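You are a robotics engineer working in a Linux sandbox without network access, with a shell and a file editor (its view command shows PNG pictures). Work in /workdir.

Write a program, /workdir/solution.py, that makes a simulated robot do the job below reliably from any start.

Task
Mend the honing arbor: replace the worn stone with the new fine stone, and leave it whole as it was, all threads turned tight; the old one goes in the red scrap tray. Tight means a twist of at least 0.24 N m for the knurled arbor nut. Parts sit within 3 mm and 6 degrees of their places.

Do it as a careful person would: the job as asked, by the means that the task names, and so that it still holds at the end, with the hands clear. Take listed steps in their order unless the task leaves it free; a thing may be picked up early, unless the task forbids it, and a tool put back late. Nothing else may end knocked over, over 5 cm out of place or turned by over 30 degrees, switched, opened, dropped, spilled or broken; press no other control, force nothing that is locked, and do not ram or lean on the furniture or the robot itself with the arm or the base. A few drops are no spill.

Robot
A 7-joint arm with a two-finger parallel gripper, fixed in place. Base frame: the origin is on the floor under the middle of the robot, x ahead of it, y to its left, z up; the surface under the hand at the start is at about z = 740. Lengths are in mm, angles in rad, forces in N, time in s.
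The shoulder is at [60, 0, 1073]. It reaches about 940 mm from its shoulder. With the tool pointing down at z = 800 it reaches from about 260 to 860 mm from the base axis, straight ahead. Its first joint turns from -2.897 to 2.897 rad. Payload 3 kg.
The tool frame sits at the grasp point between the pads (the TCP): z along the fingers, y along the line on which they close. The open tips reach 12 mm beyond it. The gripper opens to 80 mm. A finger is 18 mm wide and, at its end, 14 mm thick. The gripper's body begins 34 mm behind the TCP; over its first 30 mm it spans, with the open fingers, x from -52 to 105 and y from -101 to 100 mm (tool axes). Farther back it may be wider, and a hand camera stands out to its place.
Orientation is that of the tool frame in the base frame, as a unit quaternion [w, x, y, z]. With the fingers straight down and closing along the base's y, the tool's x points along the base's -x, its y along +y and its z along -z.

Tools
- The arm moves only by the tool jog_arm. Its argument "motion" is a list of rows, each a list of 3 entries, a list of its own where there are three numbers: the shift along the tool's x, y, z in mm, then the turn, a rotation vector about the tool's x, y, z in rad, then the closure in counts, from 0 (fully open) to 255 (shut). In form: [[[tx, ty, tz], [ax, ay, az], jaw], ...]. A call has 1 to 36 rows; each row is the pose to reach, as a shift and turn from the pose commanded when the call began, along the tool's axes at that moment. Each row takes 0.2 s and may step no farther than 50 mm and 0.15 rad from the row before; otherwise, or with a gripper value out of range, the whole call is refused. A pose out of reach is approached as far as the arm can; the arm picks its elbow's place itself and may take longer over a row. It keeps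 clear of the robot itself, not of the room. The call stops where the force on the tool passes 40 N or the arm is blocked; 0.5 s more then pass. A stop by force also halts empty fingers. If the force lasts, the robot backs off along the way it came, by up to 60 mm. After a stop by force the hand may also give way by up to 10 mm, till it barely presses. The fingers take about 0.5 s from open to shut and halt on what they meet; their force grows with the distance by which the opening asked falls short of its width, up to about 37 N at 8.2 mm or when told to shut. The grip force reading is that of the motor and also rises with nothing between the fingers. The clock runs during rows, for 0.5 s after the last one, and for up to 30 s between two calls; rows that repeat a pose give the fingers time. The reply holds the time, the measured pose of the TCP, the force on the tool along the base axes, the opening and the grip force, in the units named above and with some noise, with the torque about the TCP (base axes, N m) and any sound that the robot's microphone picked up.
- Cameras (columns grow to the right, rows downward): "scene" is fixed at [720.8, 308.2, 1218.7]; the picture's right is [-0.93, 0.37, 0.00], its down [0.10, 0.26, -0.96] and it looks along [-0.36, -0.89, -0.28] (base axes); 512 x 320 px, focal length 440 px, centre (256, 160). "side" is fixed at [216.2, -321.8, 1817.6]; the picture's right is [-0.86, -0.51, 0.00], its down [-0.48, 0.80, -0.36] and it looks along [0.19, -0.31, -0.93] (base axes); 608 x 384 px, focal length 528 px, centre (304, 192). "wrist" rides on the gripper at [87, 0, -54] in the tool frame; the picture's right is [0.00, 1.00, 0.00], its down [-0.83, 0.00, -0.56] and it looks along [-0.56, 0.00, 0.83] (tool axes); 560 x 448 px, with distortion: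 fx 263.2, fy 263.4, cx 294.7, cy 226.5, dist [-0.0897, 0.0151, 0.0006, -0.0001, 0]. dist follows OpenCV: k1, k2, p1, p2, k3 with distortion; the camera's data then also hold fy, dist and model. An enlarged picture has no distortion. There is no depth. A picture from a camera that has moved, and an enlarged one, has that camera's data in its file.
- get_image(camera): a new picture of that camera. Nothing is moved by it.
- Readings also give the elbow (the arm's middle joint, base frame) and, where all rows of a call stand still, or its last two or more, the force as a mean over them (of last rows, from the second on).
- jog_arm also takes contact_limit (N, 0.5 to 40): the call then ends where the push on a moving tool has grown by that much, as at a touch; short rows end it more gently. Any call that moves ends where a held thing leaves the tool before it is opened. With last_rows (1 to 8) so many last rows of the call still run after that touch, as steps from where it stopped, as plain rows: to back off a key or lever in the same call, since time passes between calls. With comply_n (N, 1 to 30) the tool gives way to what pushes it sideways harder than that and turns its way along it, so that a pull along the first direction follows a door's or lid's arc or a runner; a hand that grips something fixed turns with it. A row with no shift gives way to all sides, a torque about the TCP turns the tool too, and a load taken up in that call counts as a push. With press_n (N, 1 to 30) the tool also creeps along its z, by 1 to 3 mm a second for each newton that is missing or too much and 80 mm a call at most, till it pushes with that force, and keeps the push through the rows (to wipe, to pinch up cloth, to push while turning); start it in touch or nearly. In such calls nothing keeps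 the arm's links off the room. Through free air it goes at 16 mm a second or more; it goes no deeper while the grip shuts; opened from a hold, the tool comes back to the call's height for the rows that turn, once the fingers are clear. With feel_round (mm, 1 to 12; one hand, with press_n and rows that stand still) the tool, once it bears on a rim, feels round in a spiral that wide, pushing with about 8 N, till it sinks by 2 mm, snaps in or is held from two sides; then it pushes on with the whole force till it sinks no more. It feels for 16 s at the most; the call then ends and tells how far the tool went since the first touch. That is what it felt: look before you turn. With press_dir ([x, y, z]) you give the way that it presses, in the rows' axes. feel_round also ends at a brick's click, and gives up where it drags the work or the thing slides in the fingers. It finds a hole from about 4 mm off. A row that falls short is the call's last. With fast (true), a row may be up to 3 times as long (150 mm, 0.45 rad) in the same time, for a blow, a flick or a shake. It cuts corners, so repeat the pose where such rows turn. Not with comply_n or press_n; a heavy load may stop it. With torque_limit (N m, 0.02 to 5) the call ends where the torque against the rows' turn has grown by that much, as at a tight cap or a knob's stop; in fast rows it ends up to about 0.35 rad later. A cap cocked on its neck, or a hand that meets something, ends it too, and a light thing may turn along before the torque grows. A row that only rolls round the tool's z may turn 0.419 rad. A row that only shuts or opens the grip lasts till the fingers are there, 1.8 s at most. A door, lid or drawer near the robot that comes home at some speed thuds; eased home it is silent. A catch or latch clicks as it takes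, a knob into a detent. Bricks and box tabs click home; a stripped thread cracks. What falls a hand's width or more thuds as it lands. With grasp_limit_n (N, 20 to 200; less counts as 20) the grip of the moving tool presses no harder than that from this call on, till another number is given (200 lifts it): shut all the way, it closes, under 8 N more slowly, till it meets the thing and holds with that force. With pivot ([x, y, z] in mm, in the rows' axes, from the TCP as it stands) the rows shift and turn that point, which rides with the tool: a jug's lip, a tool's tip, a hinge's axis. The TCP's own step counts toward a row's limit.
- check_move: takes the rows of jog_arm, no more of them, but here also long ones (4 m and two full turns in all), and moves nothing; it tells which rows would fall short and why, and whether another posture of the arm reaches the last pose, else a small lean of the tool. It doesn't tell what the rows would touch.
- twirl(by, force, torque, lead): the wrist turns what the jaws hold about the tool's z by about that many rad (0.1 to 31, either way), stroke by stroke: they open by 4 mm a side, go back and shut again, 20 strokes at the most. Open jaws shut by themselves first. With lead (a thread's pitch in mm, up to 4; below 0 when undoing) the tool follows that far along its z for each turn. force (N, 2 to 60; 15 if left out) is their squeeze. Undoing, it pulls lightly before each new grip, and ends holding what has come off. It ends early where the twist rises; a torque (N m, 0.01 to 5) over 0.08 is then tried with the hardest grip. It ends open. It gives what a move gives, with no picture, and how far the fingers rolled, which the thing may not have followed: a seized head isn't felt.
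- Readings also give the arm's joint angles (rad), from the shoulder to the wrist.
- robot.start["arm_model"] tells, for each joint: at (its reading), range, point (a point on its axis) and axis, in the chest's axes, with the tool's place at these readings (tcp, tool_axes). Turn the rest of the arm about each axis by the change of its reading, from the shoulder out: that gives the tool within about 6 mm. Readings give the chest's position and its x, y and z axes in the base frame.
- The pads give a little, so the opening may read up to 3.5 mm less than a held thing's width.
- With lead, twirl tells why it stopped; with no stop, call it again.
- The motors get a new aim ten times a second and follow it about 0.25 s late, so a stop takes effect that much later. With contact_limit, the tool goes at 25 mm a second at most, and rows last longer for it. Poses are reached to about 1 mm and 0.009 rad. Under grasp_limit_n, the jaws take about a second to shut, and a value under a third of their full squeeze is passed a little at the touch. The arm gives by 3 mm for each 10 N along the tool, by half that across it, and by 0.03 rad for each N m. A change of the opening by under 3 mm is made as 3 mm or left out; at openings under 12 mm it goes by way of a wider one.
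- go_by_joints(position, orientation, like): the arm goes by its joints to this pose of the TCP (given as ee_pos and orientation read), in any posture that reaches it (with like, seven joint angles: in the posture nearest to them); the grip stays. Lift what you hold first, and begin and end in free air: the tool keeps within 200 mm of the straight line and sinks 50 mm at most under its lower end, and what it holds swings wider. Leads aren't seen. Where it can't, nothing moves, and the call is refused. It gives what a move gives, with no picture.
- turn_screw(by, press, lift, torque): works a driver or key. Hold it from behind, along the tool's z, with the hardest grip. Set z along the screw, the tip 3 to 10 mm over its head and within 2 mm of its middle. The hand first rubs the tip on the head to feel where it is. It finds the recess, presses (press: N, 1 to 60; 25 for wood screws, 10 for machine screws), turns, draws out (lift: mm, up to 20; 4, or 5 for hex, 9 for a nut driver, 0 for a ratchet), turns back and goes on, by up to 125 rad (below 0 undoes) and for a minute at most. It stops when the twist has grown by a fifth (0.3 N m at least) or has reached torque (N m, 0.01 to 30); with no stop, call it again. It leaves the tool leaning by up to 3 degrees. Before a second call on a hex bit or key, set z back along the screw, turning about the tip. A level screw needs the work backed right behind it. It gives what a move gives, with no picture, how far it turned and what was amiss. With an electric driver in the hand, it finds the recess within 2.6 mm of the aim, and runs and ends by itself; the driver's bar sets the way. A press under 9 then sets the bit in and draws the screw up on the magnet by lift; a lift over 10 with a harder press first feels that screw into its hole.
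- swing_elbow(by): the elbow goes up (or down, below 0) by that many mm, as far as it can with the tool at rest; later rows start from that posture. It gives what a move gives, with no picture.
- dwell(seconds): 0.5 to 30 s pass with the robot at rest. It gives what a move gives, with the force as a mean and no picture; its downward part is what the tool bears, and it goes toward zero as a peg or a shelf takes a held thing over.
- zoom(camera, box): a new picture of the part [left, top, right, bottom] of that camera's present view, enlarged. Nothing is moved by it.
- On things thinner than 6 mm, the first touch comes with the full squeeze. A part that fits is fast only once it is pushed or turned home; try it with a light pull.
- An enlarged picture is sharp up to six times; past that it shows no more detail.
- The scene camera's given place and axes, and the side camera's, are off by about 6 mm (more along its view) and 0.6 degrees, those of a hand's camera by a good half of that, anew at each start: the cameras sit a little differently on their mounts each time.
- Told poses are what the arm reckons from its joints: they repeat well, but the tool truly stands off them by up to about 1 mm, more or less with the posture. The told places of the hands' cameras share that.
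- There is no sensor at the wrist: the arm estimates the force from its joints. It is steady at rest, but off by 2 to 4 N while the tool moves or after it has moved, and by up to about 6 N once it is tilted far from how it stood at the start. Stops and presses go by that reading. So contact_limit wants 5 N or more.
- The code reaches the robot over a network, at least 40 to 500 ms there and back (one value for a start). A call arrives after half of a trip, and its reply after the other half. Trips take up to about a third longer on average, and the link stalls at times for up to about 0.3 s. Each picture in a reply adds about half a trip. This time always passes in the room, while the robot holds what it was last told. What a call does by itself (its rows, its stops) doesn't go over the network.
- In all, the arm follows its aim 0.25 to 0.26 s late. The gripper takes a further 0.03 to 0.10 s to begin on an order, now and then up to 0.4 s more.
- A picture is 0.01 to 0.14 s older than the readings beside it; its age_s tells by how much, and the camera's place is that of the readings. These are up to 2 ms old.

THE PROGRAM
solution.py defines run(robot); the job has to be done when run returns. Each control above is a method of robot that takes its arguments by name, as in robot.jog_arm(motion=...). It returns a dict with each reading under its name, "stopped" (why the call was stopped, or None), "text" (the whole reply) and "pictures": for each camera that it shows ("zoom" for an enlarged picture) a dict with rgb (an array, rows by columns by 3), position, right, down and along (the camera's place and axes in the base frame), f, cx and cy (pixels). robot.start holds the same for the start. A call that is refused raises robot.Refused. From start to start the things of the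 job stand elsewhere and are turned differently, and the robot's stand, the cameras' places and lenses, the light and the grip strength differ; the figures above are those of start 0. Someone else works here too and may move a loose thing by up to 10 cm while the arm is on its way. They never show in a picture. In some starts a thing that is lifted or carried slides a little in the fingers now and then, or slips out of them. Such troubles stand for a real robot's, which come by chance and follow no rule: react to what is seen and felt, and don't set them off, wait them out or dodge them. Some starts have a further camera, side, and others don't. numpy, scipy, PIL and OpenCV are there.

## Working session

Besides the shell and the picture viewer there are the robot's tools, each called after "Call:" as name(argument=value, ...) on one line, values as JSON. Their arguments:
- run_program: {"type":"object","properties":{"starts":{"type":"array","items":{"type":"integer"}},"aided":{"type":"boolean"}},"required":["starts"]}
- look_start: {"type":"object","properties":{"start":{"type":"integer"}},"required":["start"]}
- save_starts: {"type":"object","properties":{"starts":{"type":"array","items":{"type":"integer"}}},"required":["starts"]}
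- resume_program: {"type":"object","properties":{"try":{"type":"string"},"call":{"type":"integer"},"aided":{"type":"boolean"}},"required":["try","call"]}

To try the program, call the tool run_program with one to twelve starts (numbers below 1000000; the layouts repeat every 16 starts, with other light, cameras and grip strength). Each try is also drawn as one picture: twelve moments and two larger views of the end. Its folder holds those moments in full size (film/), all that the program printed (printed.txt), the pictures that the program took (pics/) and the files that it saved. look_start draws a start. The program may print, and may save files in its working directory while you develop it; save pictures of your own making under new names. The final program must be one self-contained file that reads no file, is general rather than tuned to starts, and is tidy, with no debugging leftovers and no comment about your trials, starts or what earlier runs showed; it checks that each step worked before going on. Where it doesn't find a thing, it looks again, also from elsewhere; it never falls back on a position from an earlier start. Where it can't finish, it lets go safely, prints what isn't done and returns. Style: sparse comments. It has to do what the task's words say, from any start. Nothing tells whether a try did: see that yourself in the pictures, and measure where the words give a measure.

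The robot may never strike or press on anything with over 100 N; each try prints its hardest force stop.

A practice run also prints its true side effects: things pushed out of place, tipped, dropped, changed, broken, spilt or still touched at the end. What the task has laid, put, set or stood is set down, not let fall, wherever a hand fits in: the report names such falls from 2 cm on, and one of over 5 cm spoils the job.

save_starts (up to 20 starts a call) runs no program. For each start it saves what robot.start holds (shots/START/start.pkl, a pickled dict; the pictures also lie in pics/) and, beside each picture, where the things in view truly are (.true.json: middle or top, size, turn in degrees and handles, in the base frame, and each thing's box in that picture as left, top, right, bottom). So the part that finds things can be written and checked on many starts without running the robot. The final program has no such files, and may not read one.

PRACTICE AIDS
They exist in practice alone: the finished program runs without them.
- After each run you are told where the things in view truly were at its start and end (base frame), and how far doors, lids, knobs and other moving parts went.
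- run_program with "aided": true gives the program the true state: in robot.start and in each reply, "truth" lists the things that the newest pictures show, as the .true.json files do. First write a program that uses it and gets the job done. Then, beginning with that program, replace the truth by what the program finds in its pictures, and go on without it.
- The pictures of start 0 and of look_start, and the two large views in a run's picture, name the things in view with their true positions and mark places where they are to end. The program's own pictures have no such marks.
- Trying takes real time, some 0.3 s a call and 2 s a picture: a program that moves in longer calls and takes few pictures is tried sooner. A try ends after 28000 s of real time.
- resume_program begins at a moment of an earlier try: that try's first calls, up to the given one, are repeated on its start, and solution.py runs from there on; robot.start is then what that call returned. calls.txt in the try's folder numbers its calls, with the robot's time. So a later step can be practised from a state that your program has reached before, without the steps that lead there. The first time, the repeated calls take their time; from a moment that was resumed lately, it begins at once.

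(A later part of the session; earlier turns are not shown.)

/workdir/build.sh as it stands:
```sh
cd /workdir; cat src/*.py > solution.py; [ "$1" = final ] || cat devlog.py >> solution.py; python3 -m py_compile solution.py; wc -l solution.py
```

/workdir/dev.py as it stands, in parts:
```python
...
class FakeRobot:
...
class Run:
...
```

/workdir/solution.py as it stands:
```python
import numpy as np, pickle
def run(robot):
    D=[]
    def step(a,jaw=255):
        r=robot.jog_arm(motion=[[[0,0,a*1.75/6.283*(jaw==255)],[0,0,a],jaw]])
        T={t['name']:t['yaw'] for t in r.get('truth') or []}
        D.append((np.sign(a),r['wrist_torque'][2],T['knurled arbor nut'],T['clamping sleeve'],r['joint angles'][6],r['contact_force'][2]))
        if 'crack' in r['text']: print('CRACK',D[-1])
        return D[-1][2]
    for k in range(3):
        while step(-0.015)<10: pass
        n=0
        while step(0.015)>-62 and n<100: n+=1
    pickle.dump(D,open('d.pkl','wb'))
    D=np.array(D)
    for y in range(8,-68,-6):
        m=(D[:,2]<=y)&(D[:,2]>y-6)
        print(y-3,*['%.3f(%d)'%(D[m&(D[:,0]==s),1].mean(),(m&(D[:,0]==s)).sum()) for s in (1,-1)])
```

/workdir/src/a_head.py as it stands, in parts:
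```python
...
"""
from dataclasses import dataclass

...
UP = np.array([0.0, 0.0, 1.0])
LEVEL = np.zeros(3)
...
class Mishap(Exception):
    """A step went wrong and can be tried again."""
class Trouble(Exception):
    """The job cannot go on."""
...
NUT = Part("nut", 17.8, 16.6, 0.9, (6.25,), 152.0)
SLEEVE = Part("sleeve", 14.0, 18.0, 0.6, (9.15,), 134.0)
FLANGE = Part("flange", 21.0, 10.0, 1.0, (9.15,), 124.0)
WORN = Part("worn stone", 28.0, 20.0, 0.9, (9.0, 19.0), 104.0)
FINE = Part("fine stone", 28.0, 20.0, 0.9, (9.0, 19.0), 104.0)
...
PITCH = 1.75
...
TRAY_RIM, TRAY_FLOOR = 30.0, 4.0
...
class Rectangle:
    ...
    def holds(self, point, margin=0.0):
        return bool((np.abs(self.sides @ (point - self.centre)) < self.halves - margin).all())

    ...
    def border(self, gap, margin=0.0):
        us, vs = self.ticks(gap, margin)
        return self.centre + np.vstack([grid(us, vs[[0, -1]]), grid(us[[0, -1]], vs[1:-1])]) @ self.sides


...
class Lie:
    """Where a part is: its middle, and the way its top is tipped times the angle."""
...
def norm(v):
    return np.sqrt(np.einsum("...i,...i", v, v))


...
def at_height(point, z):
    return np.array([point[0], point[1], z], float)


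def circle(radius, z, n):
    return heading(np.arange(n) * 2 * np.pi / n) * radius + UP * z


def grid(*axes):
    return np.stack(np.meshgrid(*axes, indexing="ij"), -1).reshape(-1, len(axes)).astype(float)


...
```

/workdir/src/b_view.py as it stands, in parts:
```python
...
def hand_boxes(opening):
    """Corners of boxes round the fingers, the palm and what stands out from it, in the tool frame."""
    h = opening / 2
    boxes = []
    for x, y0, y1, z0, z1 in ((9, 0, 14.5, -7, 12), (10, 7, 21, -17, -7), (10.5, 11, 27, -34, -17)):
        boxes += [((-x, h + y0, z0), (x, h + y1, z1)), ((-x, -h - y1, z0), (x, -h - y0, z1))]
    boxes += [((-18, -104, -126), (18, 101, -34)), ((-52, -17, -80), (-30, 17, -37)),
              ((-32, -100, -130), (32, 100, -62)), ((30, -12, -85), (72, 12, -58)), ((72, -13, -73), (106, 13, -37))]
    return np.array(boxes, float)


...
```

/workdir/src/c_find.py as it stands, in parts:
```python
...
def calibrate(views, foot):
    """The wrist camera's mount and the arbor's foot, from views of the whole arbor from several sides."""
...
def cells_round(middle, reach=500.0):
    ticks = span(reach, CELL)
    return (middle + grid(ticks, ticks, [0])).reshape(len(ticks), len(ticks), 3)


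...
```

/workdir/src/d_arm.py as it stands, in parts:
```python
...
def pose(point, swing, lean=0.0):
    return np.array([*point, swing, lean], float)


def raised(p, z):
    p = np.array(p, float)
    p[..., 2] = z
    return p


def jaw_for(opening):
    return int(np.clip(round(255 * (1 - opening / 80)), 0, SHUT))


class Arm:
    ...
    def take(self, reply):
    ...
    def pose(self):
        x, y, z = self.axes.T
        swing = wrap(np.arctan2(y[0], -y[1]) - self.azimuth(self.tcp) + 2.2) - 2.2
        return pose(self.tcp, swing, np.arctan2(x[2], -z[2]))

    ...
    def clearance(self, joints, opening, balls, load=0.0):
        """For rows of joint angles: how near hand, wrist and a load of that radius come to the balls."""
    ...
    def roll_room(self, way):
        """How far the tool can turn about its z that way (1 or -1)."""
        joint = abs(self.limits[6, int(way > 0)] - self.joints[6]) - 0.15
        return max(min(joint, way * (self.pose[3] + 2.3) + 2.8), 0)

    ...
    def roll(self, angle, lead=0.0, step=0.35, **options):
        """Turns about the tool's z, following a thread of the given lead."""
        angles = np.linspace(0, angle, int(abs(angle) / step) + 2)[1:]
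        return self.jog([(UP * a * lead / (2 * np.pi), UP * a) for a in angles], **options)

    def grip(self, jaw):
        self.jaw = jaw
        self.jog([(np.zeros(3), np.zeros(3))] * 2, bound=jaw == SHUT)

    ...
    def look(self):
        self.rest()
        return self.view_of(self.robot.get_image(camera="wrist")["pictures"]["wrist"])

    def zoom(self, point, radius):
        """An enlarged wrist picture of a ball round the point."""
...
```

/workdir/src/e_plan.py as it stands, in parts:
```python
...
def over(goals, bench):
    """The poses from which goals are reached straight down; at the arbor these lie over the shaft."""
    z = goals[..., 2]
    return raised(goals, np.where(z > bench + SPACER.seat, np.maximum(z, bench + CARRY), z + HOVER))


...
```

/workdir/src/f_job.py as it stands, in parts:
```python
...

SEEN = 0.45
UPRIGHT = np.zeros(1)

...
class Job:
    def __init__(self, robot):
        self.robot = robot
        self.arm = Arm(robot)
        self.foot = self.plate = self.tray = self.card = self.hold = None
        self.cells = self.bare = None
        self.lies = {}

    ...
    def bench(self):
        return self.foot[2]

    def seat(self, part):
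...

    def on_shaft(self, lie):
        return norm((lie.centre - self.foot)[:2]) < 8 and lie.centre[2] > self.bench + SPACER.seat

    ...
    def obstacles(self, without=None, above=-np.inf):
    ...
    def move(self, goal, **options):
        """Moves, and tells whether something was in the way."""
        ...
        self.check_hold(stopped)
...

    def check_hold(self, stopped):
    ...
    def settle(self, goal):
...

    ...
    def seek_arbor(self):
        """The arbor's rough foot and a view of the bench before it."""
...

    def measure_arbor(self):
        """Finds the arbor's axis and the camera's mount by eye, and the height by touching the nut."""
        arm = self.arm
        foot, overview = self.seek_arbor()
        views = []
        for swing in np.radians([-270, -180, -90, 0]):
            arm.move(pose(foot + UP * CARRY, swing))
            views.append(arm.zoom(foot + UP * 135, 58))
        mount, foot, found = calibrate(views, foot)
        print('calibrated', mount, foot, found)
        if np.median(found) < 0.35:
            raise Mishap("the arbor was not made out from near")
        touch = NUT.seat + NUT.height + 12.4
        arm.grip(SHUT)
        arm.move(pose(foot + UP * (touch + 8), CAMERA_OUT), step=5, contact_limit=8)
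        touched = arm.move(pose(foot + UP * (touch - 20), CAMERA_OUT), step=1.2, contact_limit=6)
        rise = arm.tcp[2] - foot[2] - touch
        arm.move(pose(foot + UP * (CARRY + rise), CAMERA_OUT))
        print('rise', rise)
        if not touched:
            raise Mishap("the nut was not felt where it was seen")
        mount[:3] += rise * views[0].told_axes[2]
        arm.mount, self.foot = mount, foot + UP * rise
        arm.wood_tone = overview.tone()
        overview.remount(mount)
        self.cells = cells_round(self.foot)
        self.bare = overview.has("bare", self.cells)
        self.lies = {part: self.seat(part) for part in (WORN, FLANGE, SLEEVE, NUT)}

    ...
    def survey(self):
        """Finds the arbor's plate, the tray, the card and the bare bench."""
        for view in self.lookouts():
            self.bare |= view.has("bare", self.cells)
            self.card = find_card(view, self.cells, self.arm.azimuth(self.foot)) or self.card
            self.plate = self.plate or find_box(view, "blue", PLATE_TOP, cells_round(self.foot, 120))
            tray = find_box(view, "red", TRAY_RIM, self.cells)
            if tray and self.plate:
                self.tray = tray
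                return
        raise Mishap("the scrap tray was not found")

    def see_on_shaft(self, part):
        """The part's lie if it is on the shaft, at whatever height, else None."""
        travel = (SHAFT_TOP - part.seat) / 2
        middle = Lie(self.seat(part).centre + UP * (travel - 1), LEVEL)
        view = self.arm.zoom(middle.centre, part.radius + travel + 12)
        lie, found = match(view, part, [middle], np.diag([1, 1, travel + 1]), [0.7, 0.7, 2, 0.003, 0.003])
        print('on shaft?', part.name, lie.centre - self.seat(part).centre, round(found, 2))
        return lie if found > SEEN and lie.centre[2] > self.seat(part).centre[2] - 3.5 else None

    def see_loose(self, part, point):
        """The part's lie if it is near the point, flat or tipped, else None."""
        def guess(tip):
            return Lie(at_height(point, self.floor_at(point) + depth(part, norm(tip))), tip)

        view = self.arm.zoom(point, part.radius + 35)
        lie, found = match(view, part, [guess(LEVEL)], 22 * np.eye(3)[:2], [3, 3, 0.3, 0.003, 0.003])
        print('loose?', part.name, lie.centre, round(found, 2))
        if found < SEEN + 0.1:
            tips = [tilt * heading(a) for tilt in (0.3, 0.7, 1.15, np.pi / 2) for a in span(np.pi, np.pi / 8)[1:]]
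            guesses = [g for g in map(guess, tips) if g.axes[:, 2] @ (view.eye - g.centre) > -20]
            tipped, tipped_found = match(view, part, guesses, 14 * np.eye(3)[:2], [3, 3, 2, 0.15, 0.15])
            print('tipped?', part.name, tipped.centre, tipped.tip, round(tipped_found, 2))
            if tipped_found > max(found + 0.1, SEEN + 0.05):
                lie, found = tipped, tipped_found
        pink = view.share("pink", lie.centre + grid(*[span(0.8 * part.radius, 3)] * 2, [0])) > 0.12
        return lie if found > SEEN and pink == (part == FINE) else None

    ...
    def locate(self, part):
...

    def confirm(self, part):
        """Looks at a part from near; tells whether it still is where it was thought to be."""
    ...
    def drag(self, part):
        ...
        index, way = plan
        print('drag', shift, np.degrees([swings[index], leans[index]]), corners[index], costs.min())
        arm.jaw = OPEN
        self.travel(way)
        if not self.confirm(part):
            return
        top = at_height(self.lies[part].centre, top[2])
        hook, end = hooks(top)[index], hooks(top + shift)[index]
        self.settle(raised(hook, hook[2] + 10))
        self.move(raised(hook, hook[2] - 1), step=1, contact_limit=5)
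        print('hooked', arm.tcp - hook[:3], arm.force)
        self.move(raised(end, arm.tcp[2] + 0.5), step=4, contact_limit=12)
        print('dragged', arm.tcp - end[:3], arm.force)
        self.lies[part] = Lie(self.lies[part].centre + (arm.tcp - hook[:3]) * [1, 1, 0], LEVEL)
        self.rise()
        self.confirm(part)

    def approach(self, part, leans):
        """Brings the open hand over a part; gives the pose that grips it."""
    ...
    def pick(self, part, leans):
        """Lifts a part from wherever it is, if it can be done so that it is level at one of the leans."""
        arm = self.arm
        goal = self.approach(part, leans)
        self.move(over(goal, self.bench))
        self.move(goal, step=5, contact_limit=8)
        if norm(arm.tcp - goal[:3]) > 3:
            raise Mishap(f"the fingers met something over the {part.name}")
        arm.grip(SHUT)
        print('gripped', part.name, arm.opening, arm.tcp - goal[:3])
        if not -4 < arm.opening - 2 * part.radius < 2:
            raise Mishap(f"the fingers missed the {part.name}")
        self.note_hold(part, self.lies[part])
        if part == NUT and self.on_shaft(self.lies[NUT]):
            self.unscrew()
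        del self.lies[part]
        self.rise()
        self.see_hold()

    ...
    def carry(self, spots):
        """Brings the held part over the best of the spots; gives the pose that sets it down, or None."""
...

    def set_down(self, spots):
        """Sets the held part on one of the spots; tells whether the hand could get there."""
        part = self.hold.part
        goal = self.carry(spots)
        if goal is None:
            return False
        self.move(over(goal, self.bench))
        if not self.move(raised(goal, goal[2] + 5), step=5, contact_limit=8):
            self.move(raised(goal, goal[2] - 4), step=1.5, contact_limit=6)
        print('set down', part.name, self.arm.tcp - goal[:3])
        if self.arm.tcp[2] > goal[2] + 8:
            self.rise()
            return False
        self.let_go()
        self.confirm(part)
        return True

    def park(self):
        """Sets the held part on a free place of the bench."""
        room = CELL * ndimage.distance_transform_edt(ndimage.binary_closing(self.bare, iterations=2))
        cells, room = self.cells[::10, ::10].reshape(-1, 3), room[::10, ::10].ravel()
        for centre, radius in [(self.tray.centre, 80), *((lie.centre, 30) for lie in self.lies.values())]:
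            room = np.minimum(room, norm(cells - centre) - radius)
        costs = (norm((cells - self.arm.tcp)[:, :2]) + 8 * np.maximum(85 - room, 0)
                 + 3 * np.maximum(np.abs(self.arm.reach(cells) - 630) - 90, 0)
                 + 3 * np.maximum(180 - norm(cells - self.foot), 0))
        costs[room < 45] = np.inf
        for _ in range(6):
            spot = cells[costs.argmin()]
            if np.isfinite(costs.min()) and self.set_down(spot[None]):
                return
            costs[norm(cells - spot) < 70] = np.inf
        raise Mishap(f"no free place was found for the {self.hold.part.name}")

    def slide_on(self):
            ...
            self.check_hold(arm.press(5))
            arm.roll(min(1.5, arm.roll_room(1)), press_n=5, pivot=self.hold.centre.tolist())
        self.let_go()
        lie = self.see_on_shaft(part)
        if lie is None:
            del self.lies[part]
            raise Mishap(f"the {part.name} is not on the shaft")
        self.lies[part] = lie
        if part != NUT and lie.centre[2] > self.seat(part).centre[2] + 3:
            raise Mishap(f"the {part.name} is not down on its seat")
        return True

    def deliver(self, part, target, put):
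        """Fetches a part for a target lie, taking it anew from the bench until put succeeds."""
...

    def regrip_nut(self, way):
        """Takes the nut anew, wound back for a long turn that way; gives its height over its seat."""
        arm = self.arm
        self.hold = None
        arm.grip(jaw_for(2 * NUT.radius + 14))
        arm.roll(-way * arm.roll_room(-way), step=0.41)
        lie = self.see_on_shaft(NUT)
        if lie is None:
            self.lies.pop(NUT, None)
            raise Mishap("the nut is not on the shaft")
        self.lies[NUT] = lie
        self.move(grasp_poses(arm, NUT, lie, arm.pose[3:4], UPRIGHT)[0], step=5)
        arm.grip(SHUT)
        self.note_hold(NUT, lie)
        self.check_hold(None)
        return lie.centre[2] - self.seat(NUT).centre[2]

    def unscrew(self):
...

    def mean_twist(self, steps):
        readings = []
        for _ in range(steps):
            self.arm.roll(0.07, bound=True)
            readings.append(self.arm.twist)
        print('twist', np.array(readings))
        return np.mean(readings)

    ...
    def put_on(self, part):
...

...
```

```bash
cd /workdir && cat > resume_head.py <<'E'


def revive(robot, folder, jaw):
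    import pickle
    L = pickle.load(open(f'/workdir/runs/{folder}/log.pkl', 'rb')); S = pickle.load(open(f'/workdir/runs/{folder}/state.pkl', 'rb'))
    first = dict(L[0][2]); first['pictures'] = {c: dict(p, rgb=cv2.imdecode(p['rgb'], 1)) for c, p in first['pictures'].items()}
    class R:
        start = first; Refused = robot.Refused; last = robot.start
        def __getattr__(self, n):
            def call(**kw):
                R.last = getattr(robot, n)(**kw); return R.last
            return call
    job = Job(R()); arm = job.arm
    arm.take(robot.start); arm.aim = (arm.tcp, arm.axes); arm.jaw = jaw
    arm.mount, arm.wood_tone, job.foot = S['mount'], S['tone'], S['foot']
    for k in ('plate', 'tray', 'card'): setattr(job, k, Rectangle(**S[k]))
    job.cells = cells_round(job.foot); job.bare = np.zeros(job.cells.shape[:2], bool)
    np.set_printoptions(precision=2, suppress=True, linewidth=200)
    return job
E
cat > x.py <<'E'

def run(robot):
    import builtins, pickle
    job = revive(robot, '014_start9', 100); arm = job.arm
    globals()['print'] = lambda *a: None
    job.lies = {p: job.seat(p) for p in (WORN, FLANGE)}
    job.lies[NUT] = Lie(np.array([535.92, 272.49, 747.95]), LEVEL); job.lies[SLEEVE] = Lie(np.array([462.25, 472.15, 747.95]), LEVEL)
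    job.put_on(NUT)
    while True:
        h = job.regrip_nut(1)
        if h < 2.2: break
        arm.roll(min(arm.roll_room(1), (h - 1.0) / 1.75 * 6.28), PITCH, bound=True)
    D = []
    def step(a):
        arm.jog([(UP * a * PITCH / 6.283, UP * a)], bound=True)
        r = job.robot.last
        T = {t['name']: t for t in r.get('truth') or []}['knurled arbor nut']
        y = T['yaw'] if not D else D[-1][2] + (T['yaw'] - D[-1][2] + 180) % 360 - 180
        D.append((np.sign(a), r['wrist_torque'][2], y, T['centre'][2], r['joint angles'][6], r['contact_force'][2]))
        if 'crack' in r['text']: builtins.print('CRACK', D[-1])
        return y
    for i in range(200):
        if arm.roll_room(1) < 0.1: job.regrip_nut(1)
        step(0.07)
        if np.mean([d[1] for d in D[-3:]]) > 0.4: break
    end = D[-1][2]; builtins.print('end', i, D[-1]); n0 = len(D)
    job.regrip_nut(1); arm.grip(100); arm.roll(2.5); arm.grip(SHUT)
    for k in range(3):
        while step(-0.02) < end + 66: pass
        n = 0
        while step(0.02) > end - 8 and n < 75: n += 1
    pickle.dump(D, open('d.pkl', 'wb'))
    D = np.array(D[n0:])
    for y in np.arange(end + 66, end - 12, -4):
        m = (D[:, 2] <= y) & (D[:, 2] > y - 4)
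        builtins.print(y - 2 - end, *['%.3f(%d)' % (D[m & (D[:, 0] == s), 1].sum() / max(1, (m & (D[:, 0] == s)).sum()), (m & (D[:, 0] == s)).sum()) for s in (1, -1)])
E
cat src/*.py resume_head.py x.py > solution.py
```

```text
(no output)
```

Call:
resume_program(try="014_start9", call=130, aided=true)

```text
start 9: the program ran to its end; ended at 965 s after 572 calls; force stops 0; side effects: hone nut is still touched; picture: runs/017_start9/film.png
truly, at the start (base frame, mm): wheel flange middle [636.0, 424.0, 805.0], turned -45.0 degrees; coarse stone middle [636.0, 424.0, 820.0], turned -45.0 degrees; brass spacer ring middle [636.0, 424.0, 837.0], turned -45.0 degrees; fine stone middle [726.0, 475.0, 750.0], turned 40.0 degrees; wheel flange middle [636.0, 424.0, 869.0], turned -45.0 degrees; clamping sleeve middle [636.0, 424.0, 883.0], turned -45.0 degrees; knurled arbor nut middle [636.0, 424.0, 900.0], turned -45.0 degrees; worn stone middle [636.0, 424.0, 854.0], turned -45.0 degrees; red scrap tray inside top [544.0, 622.0, 744.0], turned -45.0 degrees
truly, at the end (base frame, mm): wheel flange middle [636.0, 424.0, 805.0], turned -45.0 degrees; coarse stone middle [636.0, 424.0, 820.0], turned -45.0 degrees; brass spacer ring middle [636.0, 424.0, 837.0], turned -45.0 degrees; fine stone middle [726.0, 475.0, 750.0], turned 40.0 degrees; wheel flange middle [636.0, 424.0, 869.0], turned -45.0 degrees; clamping sleeve middle [462.0, 474.0, 749.0], turned -62.0 degrees; knurled arbor nut middle [636.0, 424.0, 900.0], turned 107.0 degrees; worn stone middle [636.0, 424.0, 854.0], turned -45.0 degrees; red scrap tray inside top [544.0, 622.0, 744.0], turned -45.0 degrees; scrap tray middle [544.0, 622.0, 755.0], turned -45.0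 degrees; leaflet middle [828.0, 772.0, 873.0], turned -52.0 degrees
end 82 (np.float64(1.0), 0.59, -253.0, 900.0, -2.649, 0.6)
64.0 0.090(9) 0.075(11)
60.0 0.111(11) 0.065(10)
56.0 0.152(9) 0.071(11)
52.0 0.127(11) 0.060(10)
48.0 0.112(10) 0.010(11)
44.0 0.163(11) 0.092(10)
40.0 0.144(10) 0.055(11)
36.0 0.190(12) 0.084(10)
32.0 0.148(9) 0.074(11)
28.0 0.125(11) 0.054(10)
24.0 0.157(10) -0.000(10)
20.0 0.243(11) -0.053(10)
16.0 0.294(11) -0.060(10)
12.0 0.332(16) -0.130(11)
8.0 0.353(18) -0.170(9)
4.0 0.436(21) -0.219(11)
0.0 0.559(38) -0.210(9)
-4.0 0.000(0) 0.000(0)
-8.0 0.000(0) 0.000(0)
-12.0 0.000(0) 0.000(0)
```

```bash
cd /workdir && cat > t14.py <<'E'
from dev import *
r=Run(int(sys.argv[1]),int(sys.argv[2]))
a=int(sys.argv[3]); b=int(sys.argv[4])
for i,(n,kw,o) in list(enumerate(r.L))[a:b]:
    if 'ee_pos' in o: print(i,n[:4],o.get('time'),o['ee_pos'],o.get('grip_width'),o['contact_force'],{k:v for k,v in kw.items() if k not in('motion','seconds')},len(kw.get('motion',[])),(o.get('stopped') or '')[:50])
E
python3 t14.py 14 9 208 215; python3 t14.py 14 9 298 306;  python3 - <<'E'
from dev import *
r=Run(14,9)
print(r.L[212][2]['text'][:1200]); print(r.L[212][2].keys())
E
```

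```text
209 jog_ 410.1 [753.6, 434.4, 780.4] 79.6 [4.8, 2.1, 3.2] {} 4 
210 jog_ 411.3 [753.5, 435.1, 780.5] 79.6 [7.1, 3.4, 2.2] {} 1 
211 jog_ 412.4 [753.7, 435.1, 780.7] 79.6 [10.0, 4.6, 4.0] {} 1 
212 jog_ 414.6 [752.9, 435.5, 779.8] 79.6 [2.2, 1.9, 1.9] {'contact_limit': 5} 12 stopped in row 6: the force on the tool changed by
213 jog_ 418.1 [785.9, 397.9, 780.8] 79.6 [2.4, 2.9, 0.8] {'contact_limit': 12} 13 
214 jog_ 420.4 [785.5, 397.8, 830.3] 79.6 [1.2, 1.0, -0.2] {} 7 
298 jog_ 575.3 [635.9, 422.6, 925.2] 27.2 [1.3, 0.8, -1.1] {} 1 
299 jog_ 576.6 [637.3, 423.0, 925.6] 27.2 [1.1, 0.9, -1.6] {} 1 
300 jog_ 579.5 [637.0, 422.8, 911.3] 27.2 [2.3, 0.3, -0.3] {'contact_limit': 6} 10 
301 jog_ 582.1 [636.5, 423.1, 898.6] 27.2 [1.9, 0.9, 0.0] {'contact_limit': 6} 11 stopped in row 8: the force on the tool changed by
302 jog_ 583.6 [636.4, 423.1, 898.5] 27.2 [2.0, 1.0, -0.2] {} 2 
303 jog_ 585.9 [636.5, 422.9, 887.4] 27.2 [2.6, 0.4, 2.3] {'contact_limit': 9} 6 stopped in row 6: the force on the tool changed by
304 jog_ 587.3 [636.5, 423.0, 887.4] 27.2 [3.1, 0.3, 2.3] {} 2 
305 jog_ 588.9 [636.4, 423.0, 887.3] 48.4 [2.9, 0.3, 2.2] {} 2 
time: 414.6
ee_pos: [752.9, 435.5, 779.8]
orientation: [-0.076, 0.931, 0.263, 0.24]
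contact_force: [2.2, 1.9, 1.9]
wrist_torque: [-0.11, 0.27, 0.18]
grip_width: 79.6
grip_force: 0.1
joint angles: [0.456, 1.107, 0.122, 1.288, -0.253, 0.248, -2.979]
elbow: [342.0, 149.8, 1141.2]
joints allow a turn about the tool's z of: [5.76, -1.047]
chest position: [0.0, 0.1, 1072.9]
chest axes: [[1.0, 0.0, 0.0], [0.0, 1.0, 0.0], [0.0, 0.0, 1.0]]
stopped in row 6: the force on the tool changed by as much as was asked; the commanded pose now lies on the row's line, as far along as the tool got
dict_keys(['stopped', 'text', 'time', 'ee_pos', 'orientation', 'contact_force', 'wrist_torque', 'grip_width', 'grip_force', 'joint angles', 'elbow', "joints allow a turn about the tool's z of", 'chest position', 'chest axes', 'stopped in row 6', 'truth', 'pictures', 'hand'])
```

```bash
cd /workdir && cat t12.py | head -30; cat > t15.py <<'E'
from dev import *
def jobof(r):
    first=dict(r.L[0][2]); first['pictures']={c:dict(p,rgb=cv2.imdecode(p['rgb'],1)) for c,p in first['pictures'].items()}
    job=Job(FakeRobot(first)); job.foot=r.foot; job.arm.mount=r.S['mount']; job.arm.wood_tone=r.S['tone']
    for k in ('plate','tray','card'):
        if k in r.S: setattr(job,k,Rectangle(**r.S[k]))
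    return job
if __name__=='__main__':
  r=Run(14,9); job=jobof(r); arm=job.arm
  for i in range(208,214):
    o=r.L[i][2]
    if 'ee_pos' not in o: continue
    arm.take(o); B=job.obstacles()
    g=np.array([arm.clearance(arm.joints[None],80,b[None])[0] for b in B]); k=g.argmin()
    F=np.array(o['contact_force']);T=np.array(o['wrist_torque'])*1000
    print(i,g[k].round(1),B[k]-[*job.foot,0],'local',(B[k,:3]-arm.tcp)@arm.axes,'F',F@arm.axes,'T',T@arm.axes,np.degrees(arm.pose[3:]))
E
python3 t15.py
```

```text
from dev import *
import time
from multiprocessing import Pool
L=ldlog(8,5); st=dict(L[0][2]); st['pictures']={k:dict(p,rgb=cv2.imdecode(p['rgb'],1)) for k,p in st['pictures'].items()}
def setup(sh):
    j=Job(FakeRobot(st)); j.foot=foot=np.array([60-sh[0],-sh[1],740.]); j.arm.take(L[9][2])
    j.plate=Rectangle(foot+UP*13,np.eye(3)[:2],np.array([68,58.])); j.tray=Rectangle(foot+[-205,75,30],np.eye(3)[:2],np.array([73,59.]))
    return j
def code(a):
    sh,x,y=a; j=setup(sh); arm=j.arm
    if abs(x)<98 and abs(y)<88 and norm(np.maximum(np.abs([x,y])-np.array([70,60.]),0))<28: return '#'
    if abs(x+205)<103 and abs(y-75)<88: return '='
    lie=Lie(j.foot+[x,y,10],LEVEL); ob=j.obstacles(); P=Planner(arm,740,ob,76)
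    s,l,h=grid(SWINGS,LEANS,[0,1]).T
    c=P.weigh(grasp_poses(arm,FINE,lie,s,l,h),ob).min(0)
    if np.isfinite(c[h==0]).any(): return '.'
    if np.isfinite(c).any(): return 's'
    s,l,h=grid(SWINGS,LEANS[np.abs(LEANS)>0.39],[-47,47]).T
    c=P.weigh(poses_with(arm,np.column_stack([-9*np.sign(l),h,12+0*h]),lie.centre+UP*6,s,l),ob).min(0)
    return 'h' if np.isfinite(c).any() else 'X' if arm.reach(lie.centre)<900 else ' '
if __name__=='__main__':
    xs=range(-100,260,25); ys=range(215,-110,-25)
    with Pool() as p:
        R=[np.array(p.map(code,[(sh,x,y) for y in ys for x in xs])).reshape(len(ys),-1) for sh in [(-107,-707),(93,-708),(-57,-757)]]
    for k,y in enumerate(ys): print('%4d'%y,' | '.join(''.join(r[k]) for r in R))
    for s in (0,2,9,13,14,15):
        th=truth(s); a=np.array(th['worn stone']['centre']); Rm=turn(UP*np.radians(th['worn stone']['yaw']))
        print(s,code((((np.array([60,0,0])-a)@Rm)[:2],*((th['fine stone']['centre']-a)@Rm)[:2])))
209 6.2 [  0.   0. 140.   8.] local [ -43.63  -51.91 -138.  ] F [ 6.09  0.76 -0.26] T [ 236.3  -684.     40.01] [-0.14 29.27]
210 5.9 [  0.   0. 140.   8.] local [ -43.41  -51.96 -137.95] F [7.89 0.9  1.92] T [ 312.55 -820.81   39.71] [ 0.07 29.42]
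211 6.1 [  0.   0. 140.   8.] local [ -43.37  -51.9  -138.02] F [11.47  1.31  1.94] T [  269.22 -1348.77   189.82] [-0.38 29.77]
212 6.4 [  0.   0. 140.   8.] local [ -44.1   -51.97 -137.76] F [ 3.43 -0.49 -0.25] T [ 128.06 -290.17 -129.62] [-0.37 29.16]
213 7.9 [  0.   0. 161.   6.] local [ -42.45  -93.18 -163.55] F [ 3.43 -1.39  1.07] T [  80.16 -414.57  -70.77] [ 0.01 30.23]
```

```bash
cd /workdir && python3 - <<'E'
p='src/b_view.py'; s=open(p).read()
old='''              ((-32, -100, -130), (32, 100, -62)), ((30, -12, -85), (72, 12, -58)), ((72, -13, -73), (106, 13, -37))]
'''
new='''              ((-32, -100, -130), (32, 100, -62)), ((-39, -90, -146), (39, 90, -112)),
              ((30, -12, -85), (72, 12, -58)), ((72, -13, -73), (106, 13, -37))]
'''
assert old in s; open(p,'w').write(s.replace(old,new))

p='src/f_job.py'; s=open(p).read()
def rep(old,new):
    global s
    assert s.count(old)==1,(s.count(old),old); s=s.replace(old,new)
def between(a,b,new):
    global s
    i=s.index(a); j=s.index(b,i) if b else len(s); s=s[:i]+new+s[j:]

between('    def measure_arbor(self):','        mount[:3] += rise','''    def feel_nut(self, foot):
        """How much higher the nut's top is felt than it was seen."""
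        arm, felt = self.arm, []
        touch = pose(foot + UP * (NUT.seat + NUT.height + 12.4), CAMERA_OUT)
        arm.grip(SHUT)
        arm.move(raised(touch, touch[2] + 8), step=5, contact_limit=8)
        for _ in range(4):
            if not arm.move(raised(touch, touch[2] - 20), step=1.2, contact_limit=6):
                break
            felt.append(arm.tcp[2] - touch[2])
            arm.move(raised(touch, arm.tcp[2] + 4), step=4)
            if len(felt) > 1 and abs(felt[-1] - felt[-2]) < 1:
                arm.move(raised(touch, foot[2] + felt[-1] + CARRY))
                print('felt', felt)
                return np.mean(felt[-2:])
        arm.move(raised(touch, foot[2] + CARRY))
        raise Mishap("the nut was not felt where it was seen")

    def measure_arbor(self):
        """Finds the arbor's axis and the camera's mount by eye, and the height by touch."""
        arm = self.arm
        foot, overview = self.seek_arbor()
        views = []
        for swing in np.radians([-270, -180, -90, 0]):
            arm.move(pose(foot + UP * CARRY, swing))
            views.append(arm.zoom(foot + UP * 135, 58))
        mount, foot, found = calibrate(views, foot)
        print('calibrated', mount, foot, found)
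        if np.median(found) < 0.35:
            raise Mishap("the arbor was not made out from near")
        rise = self.feel_nut(foot)
''')
rep('''        """Finds the arbor's plate, the tray, the card and the bare bench."""''','''        """Finds the arbor's plate, the tray, the card and the bare bench; gives the view of the tray."""''')
rep('''                self.tray = tray
                return
''','''                self.tray = tray
                return view
''')
rep('''        print('on shaft?', part.name, lie.centre - self.seat(part).centre, round(found, 2))
        return lie if found > SEEN and lie.centre[2] > self.seat(part).centre[2] - 3.5 else None
''','''        print('on shaft?', part.name, lie.centre - self.seat(part).centre, round(found, 2))
        gap = self.over_seat(part, lie)
        if found < SEEN or gap < -4:
            return None
        return Lie(lie.centre - UP * gap, LEVEL) if part != NUT and gap < 4 else lie
''')
rep('''    def on_shaft(self, lie):''','''    def over_seat(self, part, lie):
        return lie.centre[2] - self.seat(part).centre[2]

    def on_shaft(self, lie):''')
rep('        if found < SEEN + 0.1:\n','        if found < SEEN:\n')
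rep('tipped_found > max(found + 0.1, SEEN + 0.05)','tipped_found > max(found + 0.18, SEEN + 0.05)')
rep('''        self.settle(raised(hook, hook[2] + 10))
''','''        self.move(over(hook, self.bench))
        if self.move(raised(hook, hook[2] + 10), step=5, contact_limit=8):
            raise Mishap(f"the hand met something over the {part.name}")
        self.settle(raised(hook, hook[2] + 10))
''')
rep('''        if part != NUT and lie.centre[2] > self.seat(part).centre[2] + 3:''','''        if part != NUT and self.over_seat(part, lie) > 3:''')
rep('''        return lie.centre[2] - self.seat(NUT).centre[2]
''','''        return self.over_seat(NUT, lie)
''')
between('    def mean_twist(self, steps):',None,'''    def screw_on(self):
        """Puts the nut on and runs it down to the sleeve."""
        arm, heights = self.arm, [np.inf] * 2
        self.put_on(NUT)
        while True:
            height = self.regrip_nut(1)
            if height < 0.6:
                return
            if height > heights[-2] - 1:
                raise Mishap("the nut does not run down its thread")
            heights.append(height)
            stopped = arm.roll(arm.roll_room(1), PITCH, bound=True, torque_limit=0.25)
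            print('stroke', round(height, 2), stopped)
            self.check_hold(stopped)
            if height < (2.2 if stopped else 1.2):
                return

    def twists(self, count):
        """The twist felt after each of so many small turns."""
        readings = []
        for _ in range(count):
            self.check_hold(self.arm.roll(NUDGE, bound=True))
            readings.append(self.arm.twist)
        print('twist', np.array(readings))
        return np.array(readings)

    def tighten(self):
        """Turns the nut till the pads skid on its knurl, and weighs the twist against that of the empty hand."""
        arm = self.arm
        if self.hold or not self.on_shaft(self.locate(NUT)):
            self.screw_on()
        self.approach(NUT, UPRIGHT)
        height = self.regrip_nut(1)
        self.check_hold(arm.roll(12 * NUDGE, PITCH / 2, step=NUDGE, bound=True))
        loaded = self.twists(16)
        self.release_nut()
        arm.roll(-14 * NUDGE)
        twist = np.convolve(loaded, np.ones(3) / 3, "valid").max() - self.twists(10).mean()
        print('The twist', round(twist, 2), round(height, 2))
        self.rise()
        if twist < TIGHT + TWIST_DOUBT or height > 2:
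            raise Mishap("the nut is not tight on its seat")

    # ---- the steps

    def take_off(self, part):
        if self.hold is None and self.on_shaft(self.locate(part)):
            self.pick(part, UPRIGHT)
        if self.hold:
            self.park()

    def scrapped(self):
        """Looks whether the worn stone lies in the tray."""
        def inside(lie):
            return self.tray.holds(lie.centre, WORN.radius - 5) and norm(lie.tip) < 0.1

        view, lie = self.survey(), self.locate(WORN)
        if self.on_shaft(lie):
            return False
        print('scrapped?', self.tray.sides @ (lie.centre - self.tray.centre), view.share("red", lie.centre + circle(20, WORN.height / 2, 24)))
        if not inside(lie) or view.share("red", lie.centre + circle(20, WORN.height / 2, 24)) > 0.4:
            self.confirm(WORN)
        return inside(self.lies[WORN])

    def lay_in_tray(self):
        middle = at_height(self.tray.centre, self.bench + TRAY_FLOOR)
        goal = self.carry(middle + grid([0, -1, 1], [0, -1, 1]) * (self.tray.halves - 47) @ self.tray.sides)
        if goal is None:
            return False
        share = self.arm.look().share("red", self.tray.border(8, 4) - UP * 8)
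        print('tray red', share)
        if share < 0.4:
            raise Mishap("the tray is no longer where it was seen")
        return self.set_down(goal)

    def scrap(self):
        if self.hold:
            self.park()
        if not self.scrapped():
            target = Lie(at_height(self.tray.centre, self.bench + TRAY_FLOOR + WORN.height / 2), LEVEL)
            self.deliver(WORN, target, self.lay_in_tray)
            if not self.scrapped():
                raise Mishap("the worn stone does not lie in the tray")

    def put_on(self, part):
        self.deliver(part, self.seat(part), self.slide_on)

    def recover(self):
        """Frees the hand of all but what it has lifted, and takes it up."""
        if self.hold and self.hold.part in self.lies:
            self.hold = None
        if self.hold is None:
            self.arm.grip(jaw_for(self.arm.opening + 20))
        if self.foot is not None:
            self.rise()

    def insist(self, step, *arguments):
        for attempt in range(8):
            try:
                if attempt:
                    print(f"Trying again, since {reason}.")
                    self.recover()
                return step(*arguments)
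            except (Mishap, self.robot.Refused) as mishap:
                reason = str(mishap)
        raise Trouble(reason)

    def withdraw(self):
        self.recover()
        if self.hold:
            self.park()


def run(robot):
    job = Job(robot)
    steps = [("find the arbor", job.measure_arbor), ("look over the bench", job.survey),
             ("find the fine stone", job.locate, FINE)]
    steps += [(f"take off the {part.name}", job.take_off, part) for part in (NUT, SLEEVE, FLANGE)]
    steps += [("lay the worn stone in the scrap tray", job.scrap)]
    steps += [(f"put on the {part.name}", job.put_on, part) for part in (FINE, FLANGE, SLEEVE)]
    steps += [("screw on the nut", job.screw_on), ("tighten the nut", job.tighten),
              ("see that the worn stone is still in the tray", job.scrap)]
    while steps:
        try:
            job.insist(*steps[0][1:])
        except Trouble as trouble:
            print(f"Stopped, since {trouble}. Not done: {'; '.join(step[0] for step in steps)}.")
            with suppress(Trouble):
                job.insist(job.withdraw)
            return
        steps.pop(0)
    print("Done.")
''')
between('    def set_down(self, spots):','        self.move(over(goal, self.bench))\n        if not self.move(raised(goal, goal[2] + 5)','''    def set_down(self, goal):
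        """Sets the held part down at the goal; tells whether the place was free."""
        part = self.hold.part
''')
rep('''            if np.isfinite(costs.min()) and self.set_down(spot[None]):
''','''            goal = self.carry(spot[None]) if np.isfinite(costs.min()) else None
            if goal is not None and self.set_down(goal):
''')
rep('''    def regrip_nut(self, way):''','''    def release_nut(self):
        self.hold = None
        self.arm.grip(jaw_for(2 * NUT.radius + 14))

    def regrip_nut(self, way):''')
rep('''        self.hold = None
        arm.grip(jaw_for(2 * NUT.radius + 14))
        arm.roll(-way''','''        self.release_nut()
        arm.roll(-way''')
rep('''SEEN = 0.45
''','''SEEN = 0.45  # the share of a part's edges that a picture has to show
TIGHT, TWIST_DOUBT = 0.24, 0.1  # N m
NUDGE = 0.07
''')
open(p,'w').write(s)
p='src/a_head.py'; s=open(p).read()
rep('from dataclasses','from contextlib import suppress\nfrom dataclasses'); open(p,'w').write(s)
E
sh build.sh
```

```text
1493 solution.py
```

Call:
run_program(starts=[0,2,13,14], aided=true)

```text
start 0: the program ran to its end; ended at 634 s after 420 calls; force stops 1, the hardest at 40 N; side effects: none; picture: runs/018_start0/film.png
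truly, at the start (base frame, mm): wheel flange middle [353.0, -636.0, 805.0], turned -135.0 degrees; coarse stone middle [353.0, -636.0, 820.0], turned -135.0 degrees; brass spacer ring middle [353.0, -636.0, 837.0], turned -135.0 degrees; fine stone middle [459.0, -704.0, 750.0], turned 122.0 degrees; wheel flange middle [353.0, -636.0, 869.0], turned -135.0 degrees; clamping sleeve middle [353.0, -636.0, 883.0], turned -135.0 degrees; knurled arbor nut middle [353.0, -636.0, 900.0], turned -135.0 degrees; worn stone middle [353.0, -636.0, 854.0], turned -135.0 degrees; red scrap tray inside top [551.0, -545.0, 744.0], turned -135.0 degrees
truly, at the end (base frame, mm): wheel flange middle [353.0, -636.0, 805.0], turned -137.0 degrees; coarse stone middle [353.0, -636.0, 820.0], turned -137.0 degrees; brass spacer ring middle [353.0, -636.0, 837.0], turned -137.0 degrees; fine stone middle [353.0, -637.0, 854.0], turned 115.0 degrees; wheel flange middle [353.0, -636.0, 869.0], turned -154.0 degrees; clamping sleeve middle [353.0, -637.0, 883.0], turned -169.0 degrees; knurled arbor nut middle [353.0, -636.0, 900.0], turned -24.0 degrees; worn stone middle [551.0, -546.0, 754.0], turned -133.0 degrees; red scrap tray inside top [551.0, -545.0, 744.0], turned -135.0 degrees; leaflet middle [588.0, -827.0, 873.0], turned -127.0 degrees; scrap tray middle [551.0, -545.0, 755.0], turned -135.0 degrees
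[376] Trying again, since the arm was stopped on its way.
[416] The twist 0.36 0.19
[420] Done.

start 2: the program ran to its end; ended at 376 s after 228 calls; force stops 0; side effects: none; picture: runs/018_start2/film.png
truly, at the start (base frame, mm): wheel flange middle [495.0, 566.0, 805.0], turned -45.0 degrees; coarse stone middle [495.0, 566.0, 820.0], turned -45.0 degrees; brass spacer ring middle [495.0, 566.0, 837.0], turned -45.0 degrees; fine stone middle [594.0, 648.0, 750.0], turned 111.0 degrees; wheel flange middle [495.0, 566.0, 869.0], turned -45.0 degrees; clamping sleeve middle [495.0, 566.0, 883.0], turned -45.0 degrees; knurled arbor nut middle [495.0, 566.0, 900.0], turned -45.0 degrees; worn stone middle [495.0, 566.0, 854.0], turned -45.0 degrees; red scrap tray inside top [403.0, 764.0, 744.0], turned -45.0 degrees
truly, at the end (base frame, mm): wheel flange middle [495.0, 566.0, 805.0], turned -45.0 degrees; coarse stone middle [495.0, 566.0, 820.0], turned -45.0 degrees; brass spacer ring middle [495.0, 566.0, 837.0], turned -45.0 degrees; fine stone middle [594.0, 648.0, 750.0], turned 111.0 degrees; wheel flange middle [320.0, 616.0, 745.0], turned -15.0 degrees; clamping sleeve middle [345.0, 466.0, 749.0], turned -39.0 degrees; knurled arbor nut middle [595.0, 415.0, 748.0], turned 92.0 degrees; worn stone middle [396.0, 757.0, 754.0], turned -94.0 degrees; red scrap tray inside top [403.0, 764.0, 744.0], turned -45.0 degrees; scrap tray middle [403.0, 764.0, 755.0], turned -45.0 degrees; leaflet middle [782.0, 754.0, 873.0], turned -34.0 degrees
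[148] Trying again, since the flange slipped out of the fingers.
[220] Trying again, since the hand can't get at the fine stone.
[221] Trying again, since the hand can't get at the fine stone.
[222] Trying again, since the hand can't get at the fine stone.
[223] Trying again, since the hand can't get at the fine stone.
[224] Trying again, since the hand can't get at the fine stone.
[225] Trying again, since the hand can't get at the fine stone.
[226] Trying again, since the hand can't get at the fine stone.
[227] Stopped, since the hand can't get at the fine stone. Not done: put on the fine stone; put on the flange; put on the sleeve; screw on the nut; tighten the nut; see that the worn stone is still in the tray.

start 13: the program ran to its end; ended at 665 s after 425 calls; force stops 1, the hardest at 40 N; side effects: none; picture: runs/018_start13/film.png
truly, at the start (base frame, mm): coarse stone middle [700.0, -100.0, 820.0], turned -90.0 degrees; brass spacer ring middle [700.0, -100.0, 837.0], turned -90.0 degrees; fine stone middle [799.0, -142.0, 750.0], turned -116.0 degrees; wheel flange middle [700.0, -100.0, 869.0], turned -90.0 degrees; clamping sleeve middle [700.0, -100.0, 883.0], turned -90.0 degrees; knurled arbor nut middle [700.0, -100.0, 900.0], turned -90.0 degrees; worn stone middle [700.0, -100.0, 854.0], turned -90.0 degrees; red scrap tray inside top [775.0, 105.0, 744.0], turned -90.0 degrees
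truly, at the end (base frame, mm): coarse stone middle [700.0, -100.0, 820.0], turned -92.0 degrees; brass spacer ring middle [700.0, -100.0, 837.0], turned -92.0 degrees; fine stone middle [700.0, -100.0, 854.0], turned -71.0 degrees; wheel flange middle [700.0, -100.0, 869.0], turned -138.0 degrees; clamping sleeve middle [700.0, -100.0, 883.0], turned -96.0 degrees; knurled arbor nut middle [700.0, -100.0, 900.0], turned -2.0 degrees; worn stone middle [777.0, 105.0, 754.0], turned -134.0 degrees; red scrap tray inside top [775.0, 105.0, 744.0], turned -90.0 degrees; leaflet middle [984.0, -140.0, 873.0], turned -88.0 degrees; scrap tray middle [775.0, 105.0, 755.0], turned -90.0 degrees
[256] Trying again, since the flange slipped out of the fingers.
[381] Trying again, since the arm was stopped on its way.
[421] The twist 0.39 0.55
[425] Done.

start 14: the program ran to its end; ended at 347 s after 233 calls; force stops 0; side effects: none; picture: runs/018_start14/film.png
truly, at the start (base frame, mm): wheel flange middle [636.0, 424.0, 805.0], turned -45.0 degrees; coarse stone middle [636.0, 424.0, 820.0], turned -45.0 degrees; brass spacer ring middle [636.0, 424.0, 837.0], turned -45.0 degrees; fine stone middle [823.0, 451.0, 750.0], turned 117.0 degrees; wheel flange middle [636.0, 424.0, 869.0], turned -45.0 degrees; clamping sleeve middle [636.0, 424.0, 883.0], turned -45.0 degrees; knurled arbor nut middle [636.0, 424.0, 900.0], turned -45.0 degrees; worn stone middle [636.0, 424.0, 854.0], turned -45.0 degrees; red scrap tray inside top [544.0, 622.0, 744.0], turned -45.0 degrees
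truly, at the end (base frame, mm): wheel flange middle [637.0, 424.0, 805.0], turned -45.0 degrees; coarse stone middle [637.0, 424.0, 820.0], turned -45.0 degrees; brass spacer ring middle [637.0, 424.0, 837.0], turned -45.0 degrees; fine stone middle [823.0, 451.0, 750.0], turned 117.0 degrees; wheel flange middle [686.0, 249.0, 745.0], turned -59.0 degrees; clamping sleeve middle [462.0, 474.0, 749.0], turned -61.0 degrees; knurled arbor nut middle [536.0, 274.0, 748.0], turned 77.0 degrees; worn stone middle [548.0, 374.0, 750.0], turned -80.0 degrees; red scrap tray inside top [544.0, 622.0, 744.0], turned -45.0 degrees; scrap tray middle [544.0, 622.0, 755.0], turned -45.0 degrees; leaflet middle [897.0, 677.0, 873.0], turned -37.0 degrees
[197] Trying again, since the worn stone slipped out of the fingers.
[202] Trying again, since the hand can't get at the worn stone.
[207] Trying again, since the hand can't get at the worn stone.
[212] Trying again, since the hand can't get at the worn stone.
[217] Trying again, since the hand can't get at the worn stone.
[222] Trying again, since the hand can't get at the worn stone.
[227] Trying again, since the hand can't get at the worn stone.
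[232] Stopped, since the hand can't get at the worn stone. Not done: lay the worn stone in the scrap tray; put on the fine stone; put on the flange; put on the sleeve; screw on the nut; tighten the nut; see that the worn stone is still in the tray.
```

```bash
cd /workdir; tail -18 runs/018_start0/notes.txt | cut -c1-170; python3 t14.py 18 0 370 380; echo; tail -22 runs/018_start2/notes.txt | head -15| cut -c1-150; echo; grep -A8 "^\[19[0-9]" runs/018_start14/notes.txt | head -20 | cut -c1-150
```

```text
[354|551] stroke 4.48 None
[358|557] on shaft? nut [0.15 0.22 2.98] 0.77
[361|565] stroke 2.98 None
[365|571] on shaft? nut [0.04 0.03 1.64] 0.75
[368|577] stroke 1.64 None
[372|583] on shaft? nut [-0.13  0.04  0.27] 0.71
[374|585] deliver nut [0.]
[374|585] carry (array([ 353.85, -636.53,  892.25]), array([-15.  ,  -0.09]), array([-4., -3., -2.]), 1)
[375|587] STOP stopped in row 2: the force on the tool passed its limit at 40 N (the readings are from after the stop); the commanded pose is now the measured one
[376|588] Trying again, since the arm was stopped on its way.
[378|591] grasp nut [0. 0. 0.] [-20. -19. -18.] 1 21
[381|593] on shaft? nut [ 0.03 -0.08  0.34] 0.72
[385|596] on shaft? nut [-0.03  0.04  0.19] 0.74
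[404|617] twist [0.05 0.21 0.36 0.47 0.53 0.44 0.37 0.26 0.14 0.37 0.45 0.44 0.47 0.54 0.49 0.37]
[416|628] twist [0.08 0.14 0.16 0.04 0.11 0.21 0.24 0.19 0.15 0.12]
[416|628] The twist 0.36 0.19
[420|634] scrapped? [-0.09  0.13] 0.0
[420|634] Done.
370 jog_ 581.9 [354.1, -636.8, 906.5] 49.9 [0.8, 0.7, -0.3] {} 13 
371 dwel 583.0 [353.7, -636.9, 906.3] 49.9 [1.5, 0.3, -1.0] {} 0 
373 jog_ 584.1 [353.1, -636.5, 905.3] 49.9 [2.2, 0.8, -0.4] {} 1 
374 jog_ 585.4 [353.5, -636.1, 905.4] 35.4 [1.4, 1.7, 0.7] {} 2 
375 jog_ 586.7 [353.7, -635.6, 906.6] 35.4 [2.2, -4.5, -1.8] {} 2 stopped in row 2: the force on the tool passed its
376 jog_ 587.8 [353.7, -635.6, 906.6] 35.4 [-0.2, 0.9, 2.0] {} 2 
377 jog_ 589.0 [353.7, -635.6, 906.6] 55.4 [0.2, -0.1, 0.9] {} 2 
378 jog_ 590.8 [353.6, -635.7, 952.0] 55.4 [-0.8, 1.2, -0.7] {} 6 
379 jog_ 592.0 [353.7, -636.9, 952.5] 55.4 [-0.7, 0.1, 0.2] {} 2 

[202|327] carry (array([395.86, 756.3 , 744.1 ]), array([ 0.  , 15.87]), array([-0.,  1.,  2.]), 3)
[207|336] hold worn stone [-0.89 -0.03  6.03] moved [ 0.11 -0.03  0.03] [-0.5   0.27  0.  ] 0.65
[209|338] tray red 0.8490566037735849
[213|345] set down worn stone [ 0.06  1.03 -0.54]
[217|350] loose? worn stone [396.15 756.7  753.86] 0.65
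[220|354] scrapped? [-11.73   0.08] 0.0
[220|354] deliver fine stone [36. 42. 45.]
[220|354] Trying again, since the hand can't get at the fine stone.
[221|358] deliver fine stone [36. 42. 45.]
[221|358] Trying again, since the hand can't get at the fine stone.
[222|361] deliver fine stone [36. 42. 45.]
[222|361] Trying again, since the hand can't get at the fine stone.
[223|363] deliver fine stone [36. 42. 45.]
[223|363] Trying again, since the hand can't get at the fine stone.
[224|366] deliver fine stone [36. 42. 45.]

[193|290] loose? worn stone [554.9  380.72 751.52] 0.2
[193|290] tipped? worn stone [590.7  393.51 767.91] [1.14 1.1  0.  ] 0.32
[195|292] loose? worn stone [722.39 720.77 751.46] 0.23
[195|292] tipped? worn stone [715.94 742.29 771.72] [1.13 0.42 0.  ] 0.31
[197|294] loose? worn stone [864.44 605.68 751.47] 0.24
[197|294] tipped? worn stone [890.84 582.88 770.11] [-1.14  1.16  0.  ] 0.6
[197|294] Trying again, since the worn stone slipped out of the fingers.
[200|298] scrapped? [ 216.   -272.43] 0.0
[202|300] loose? worn stone [904.89 570.36 751.46] 0.23
[202|300] tipped? worn stone [897.78 589.59 769.92] [-1.13  1.18  0.  ] 0.67
[202|300] deliver worn stone [-24. -16.  -9.  -4.   0.   4.   9.  16.]
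[202|300] Trying again, since the hand can't get at the worn stone.
[205|305] scrapped? [ 225.65 -272.6 ] 0.0
[207|307] loose? worn stone [904.72 570.45 751.48] 0.22
[207|307] tipped? worn stone [896.81 588.63 770.17] [-1.13  1.17  0.  ] 0.68
```

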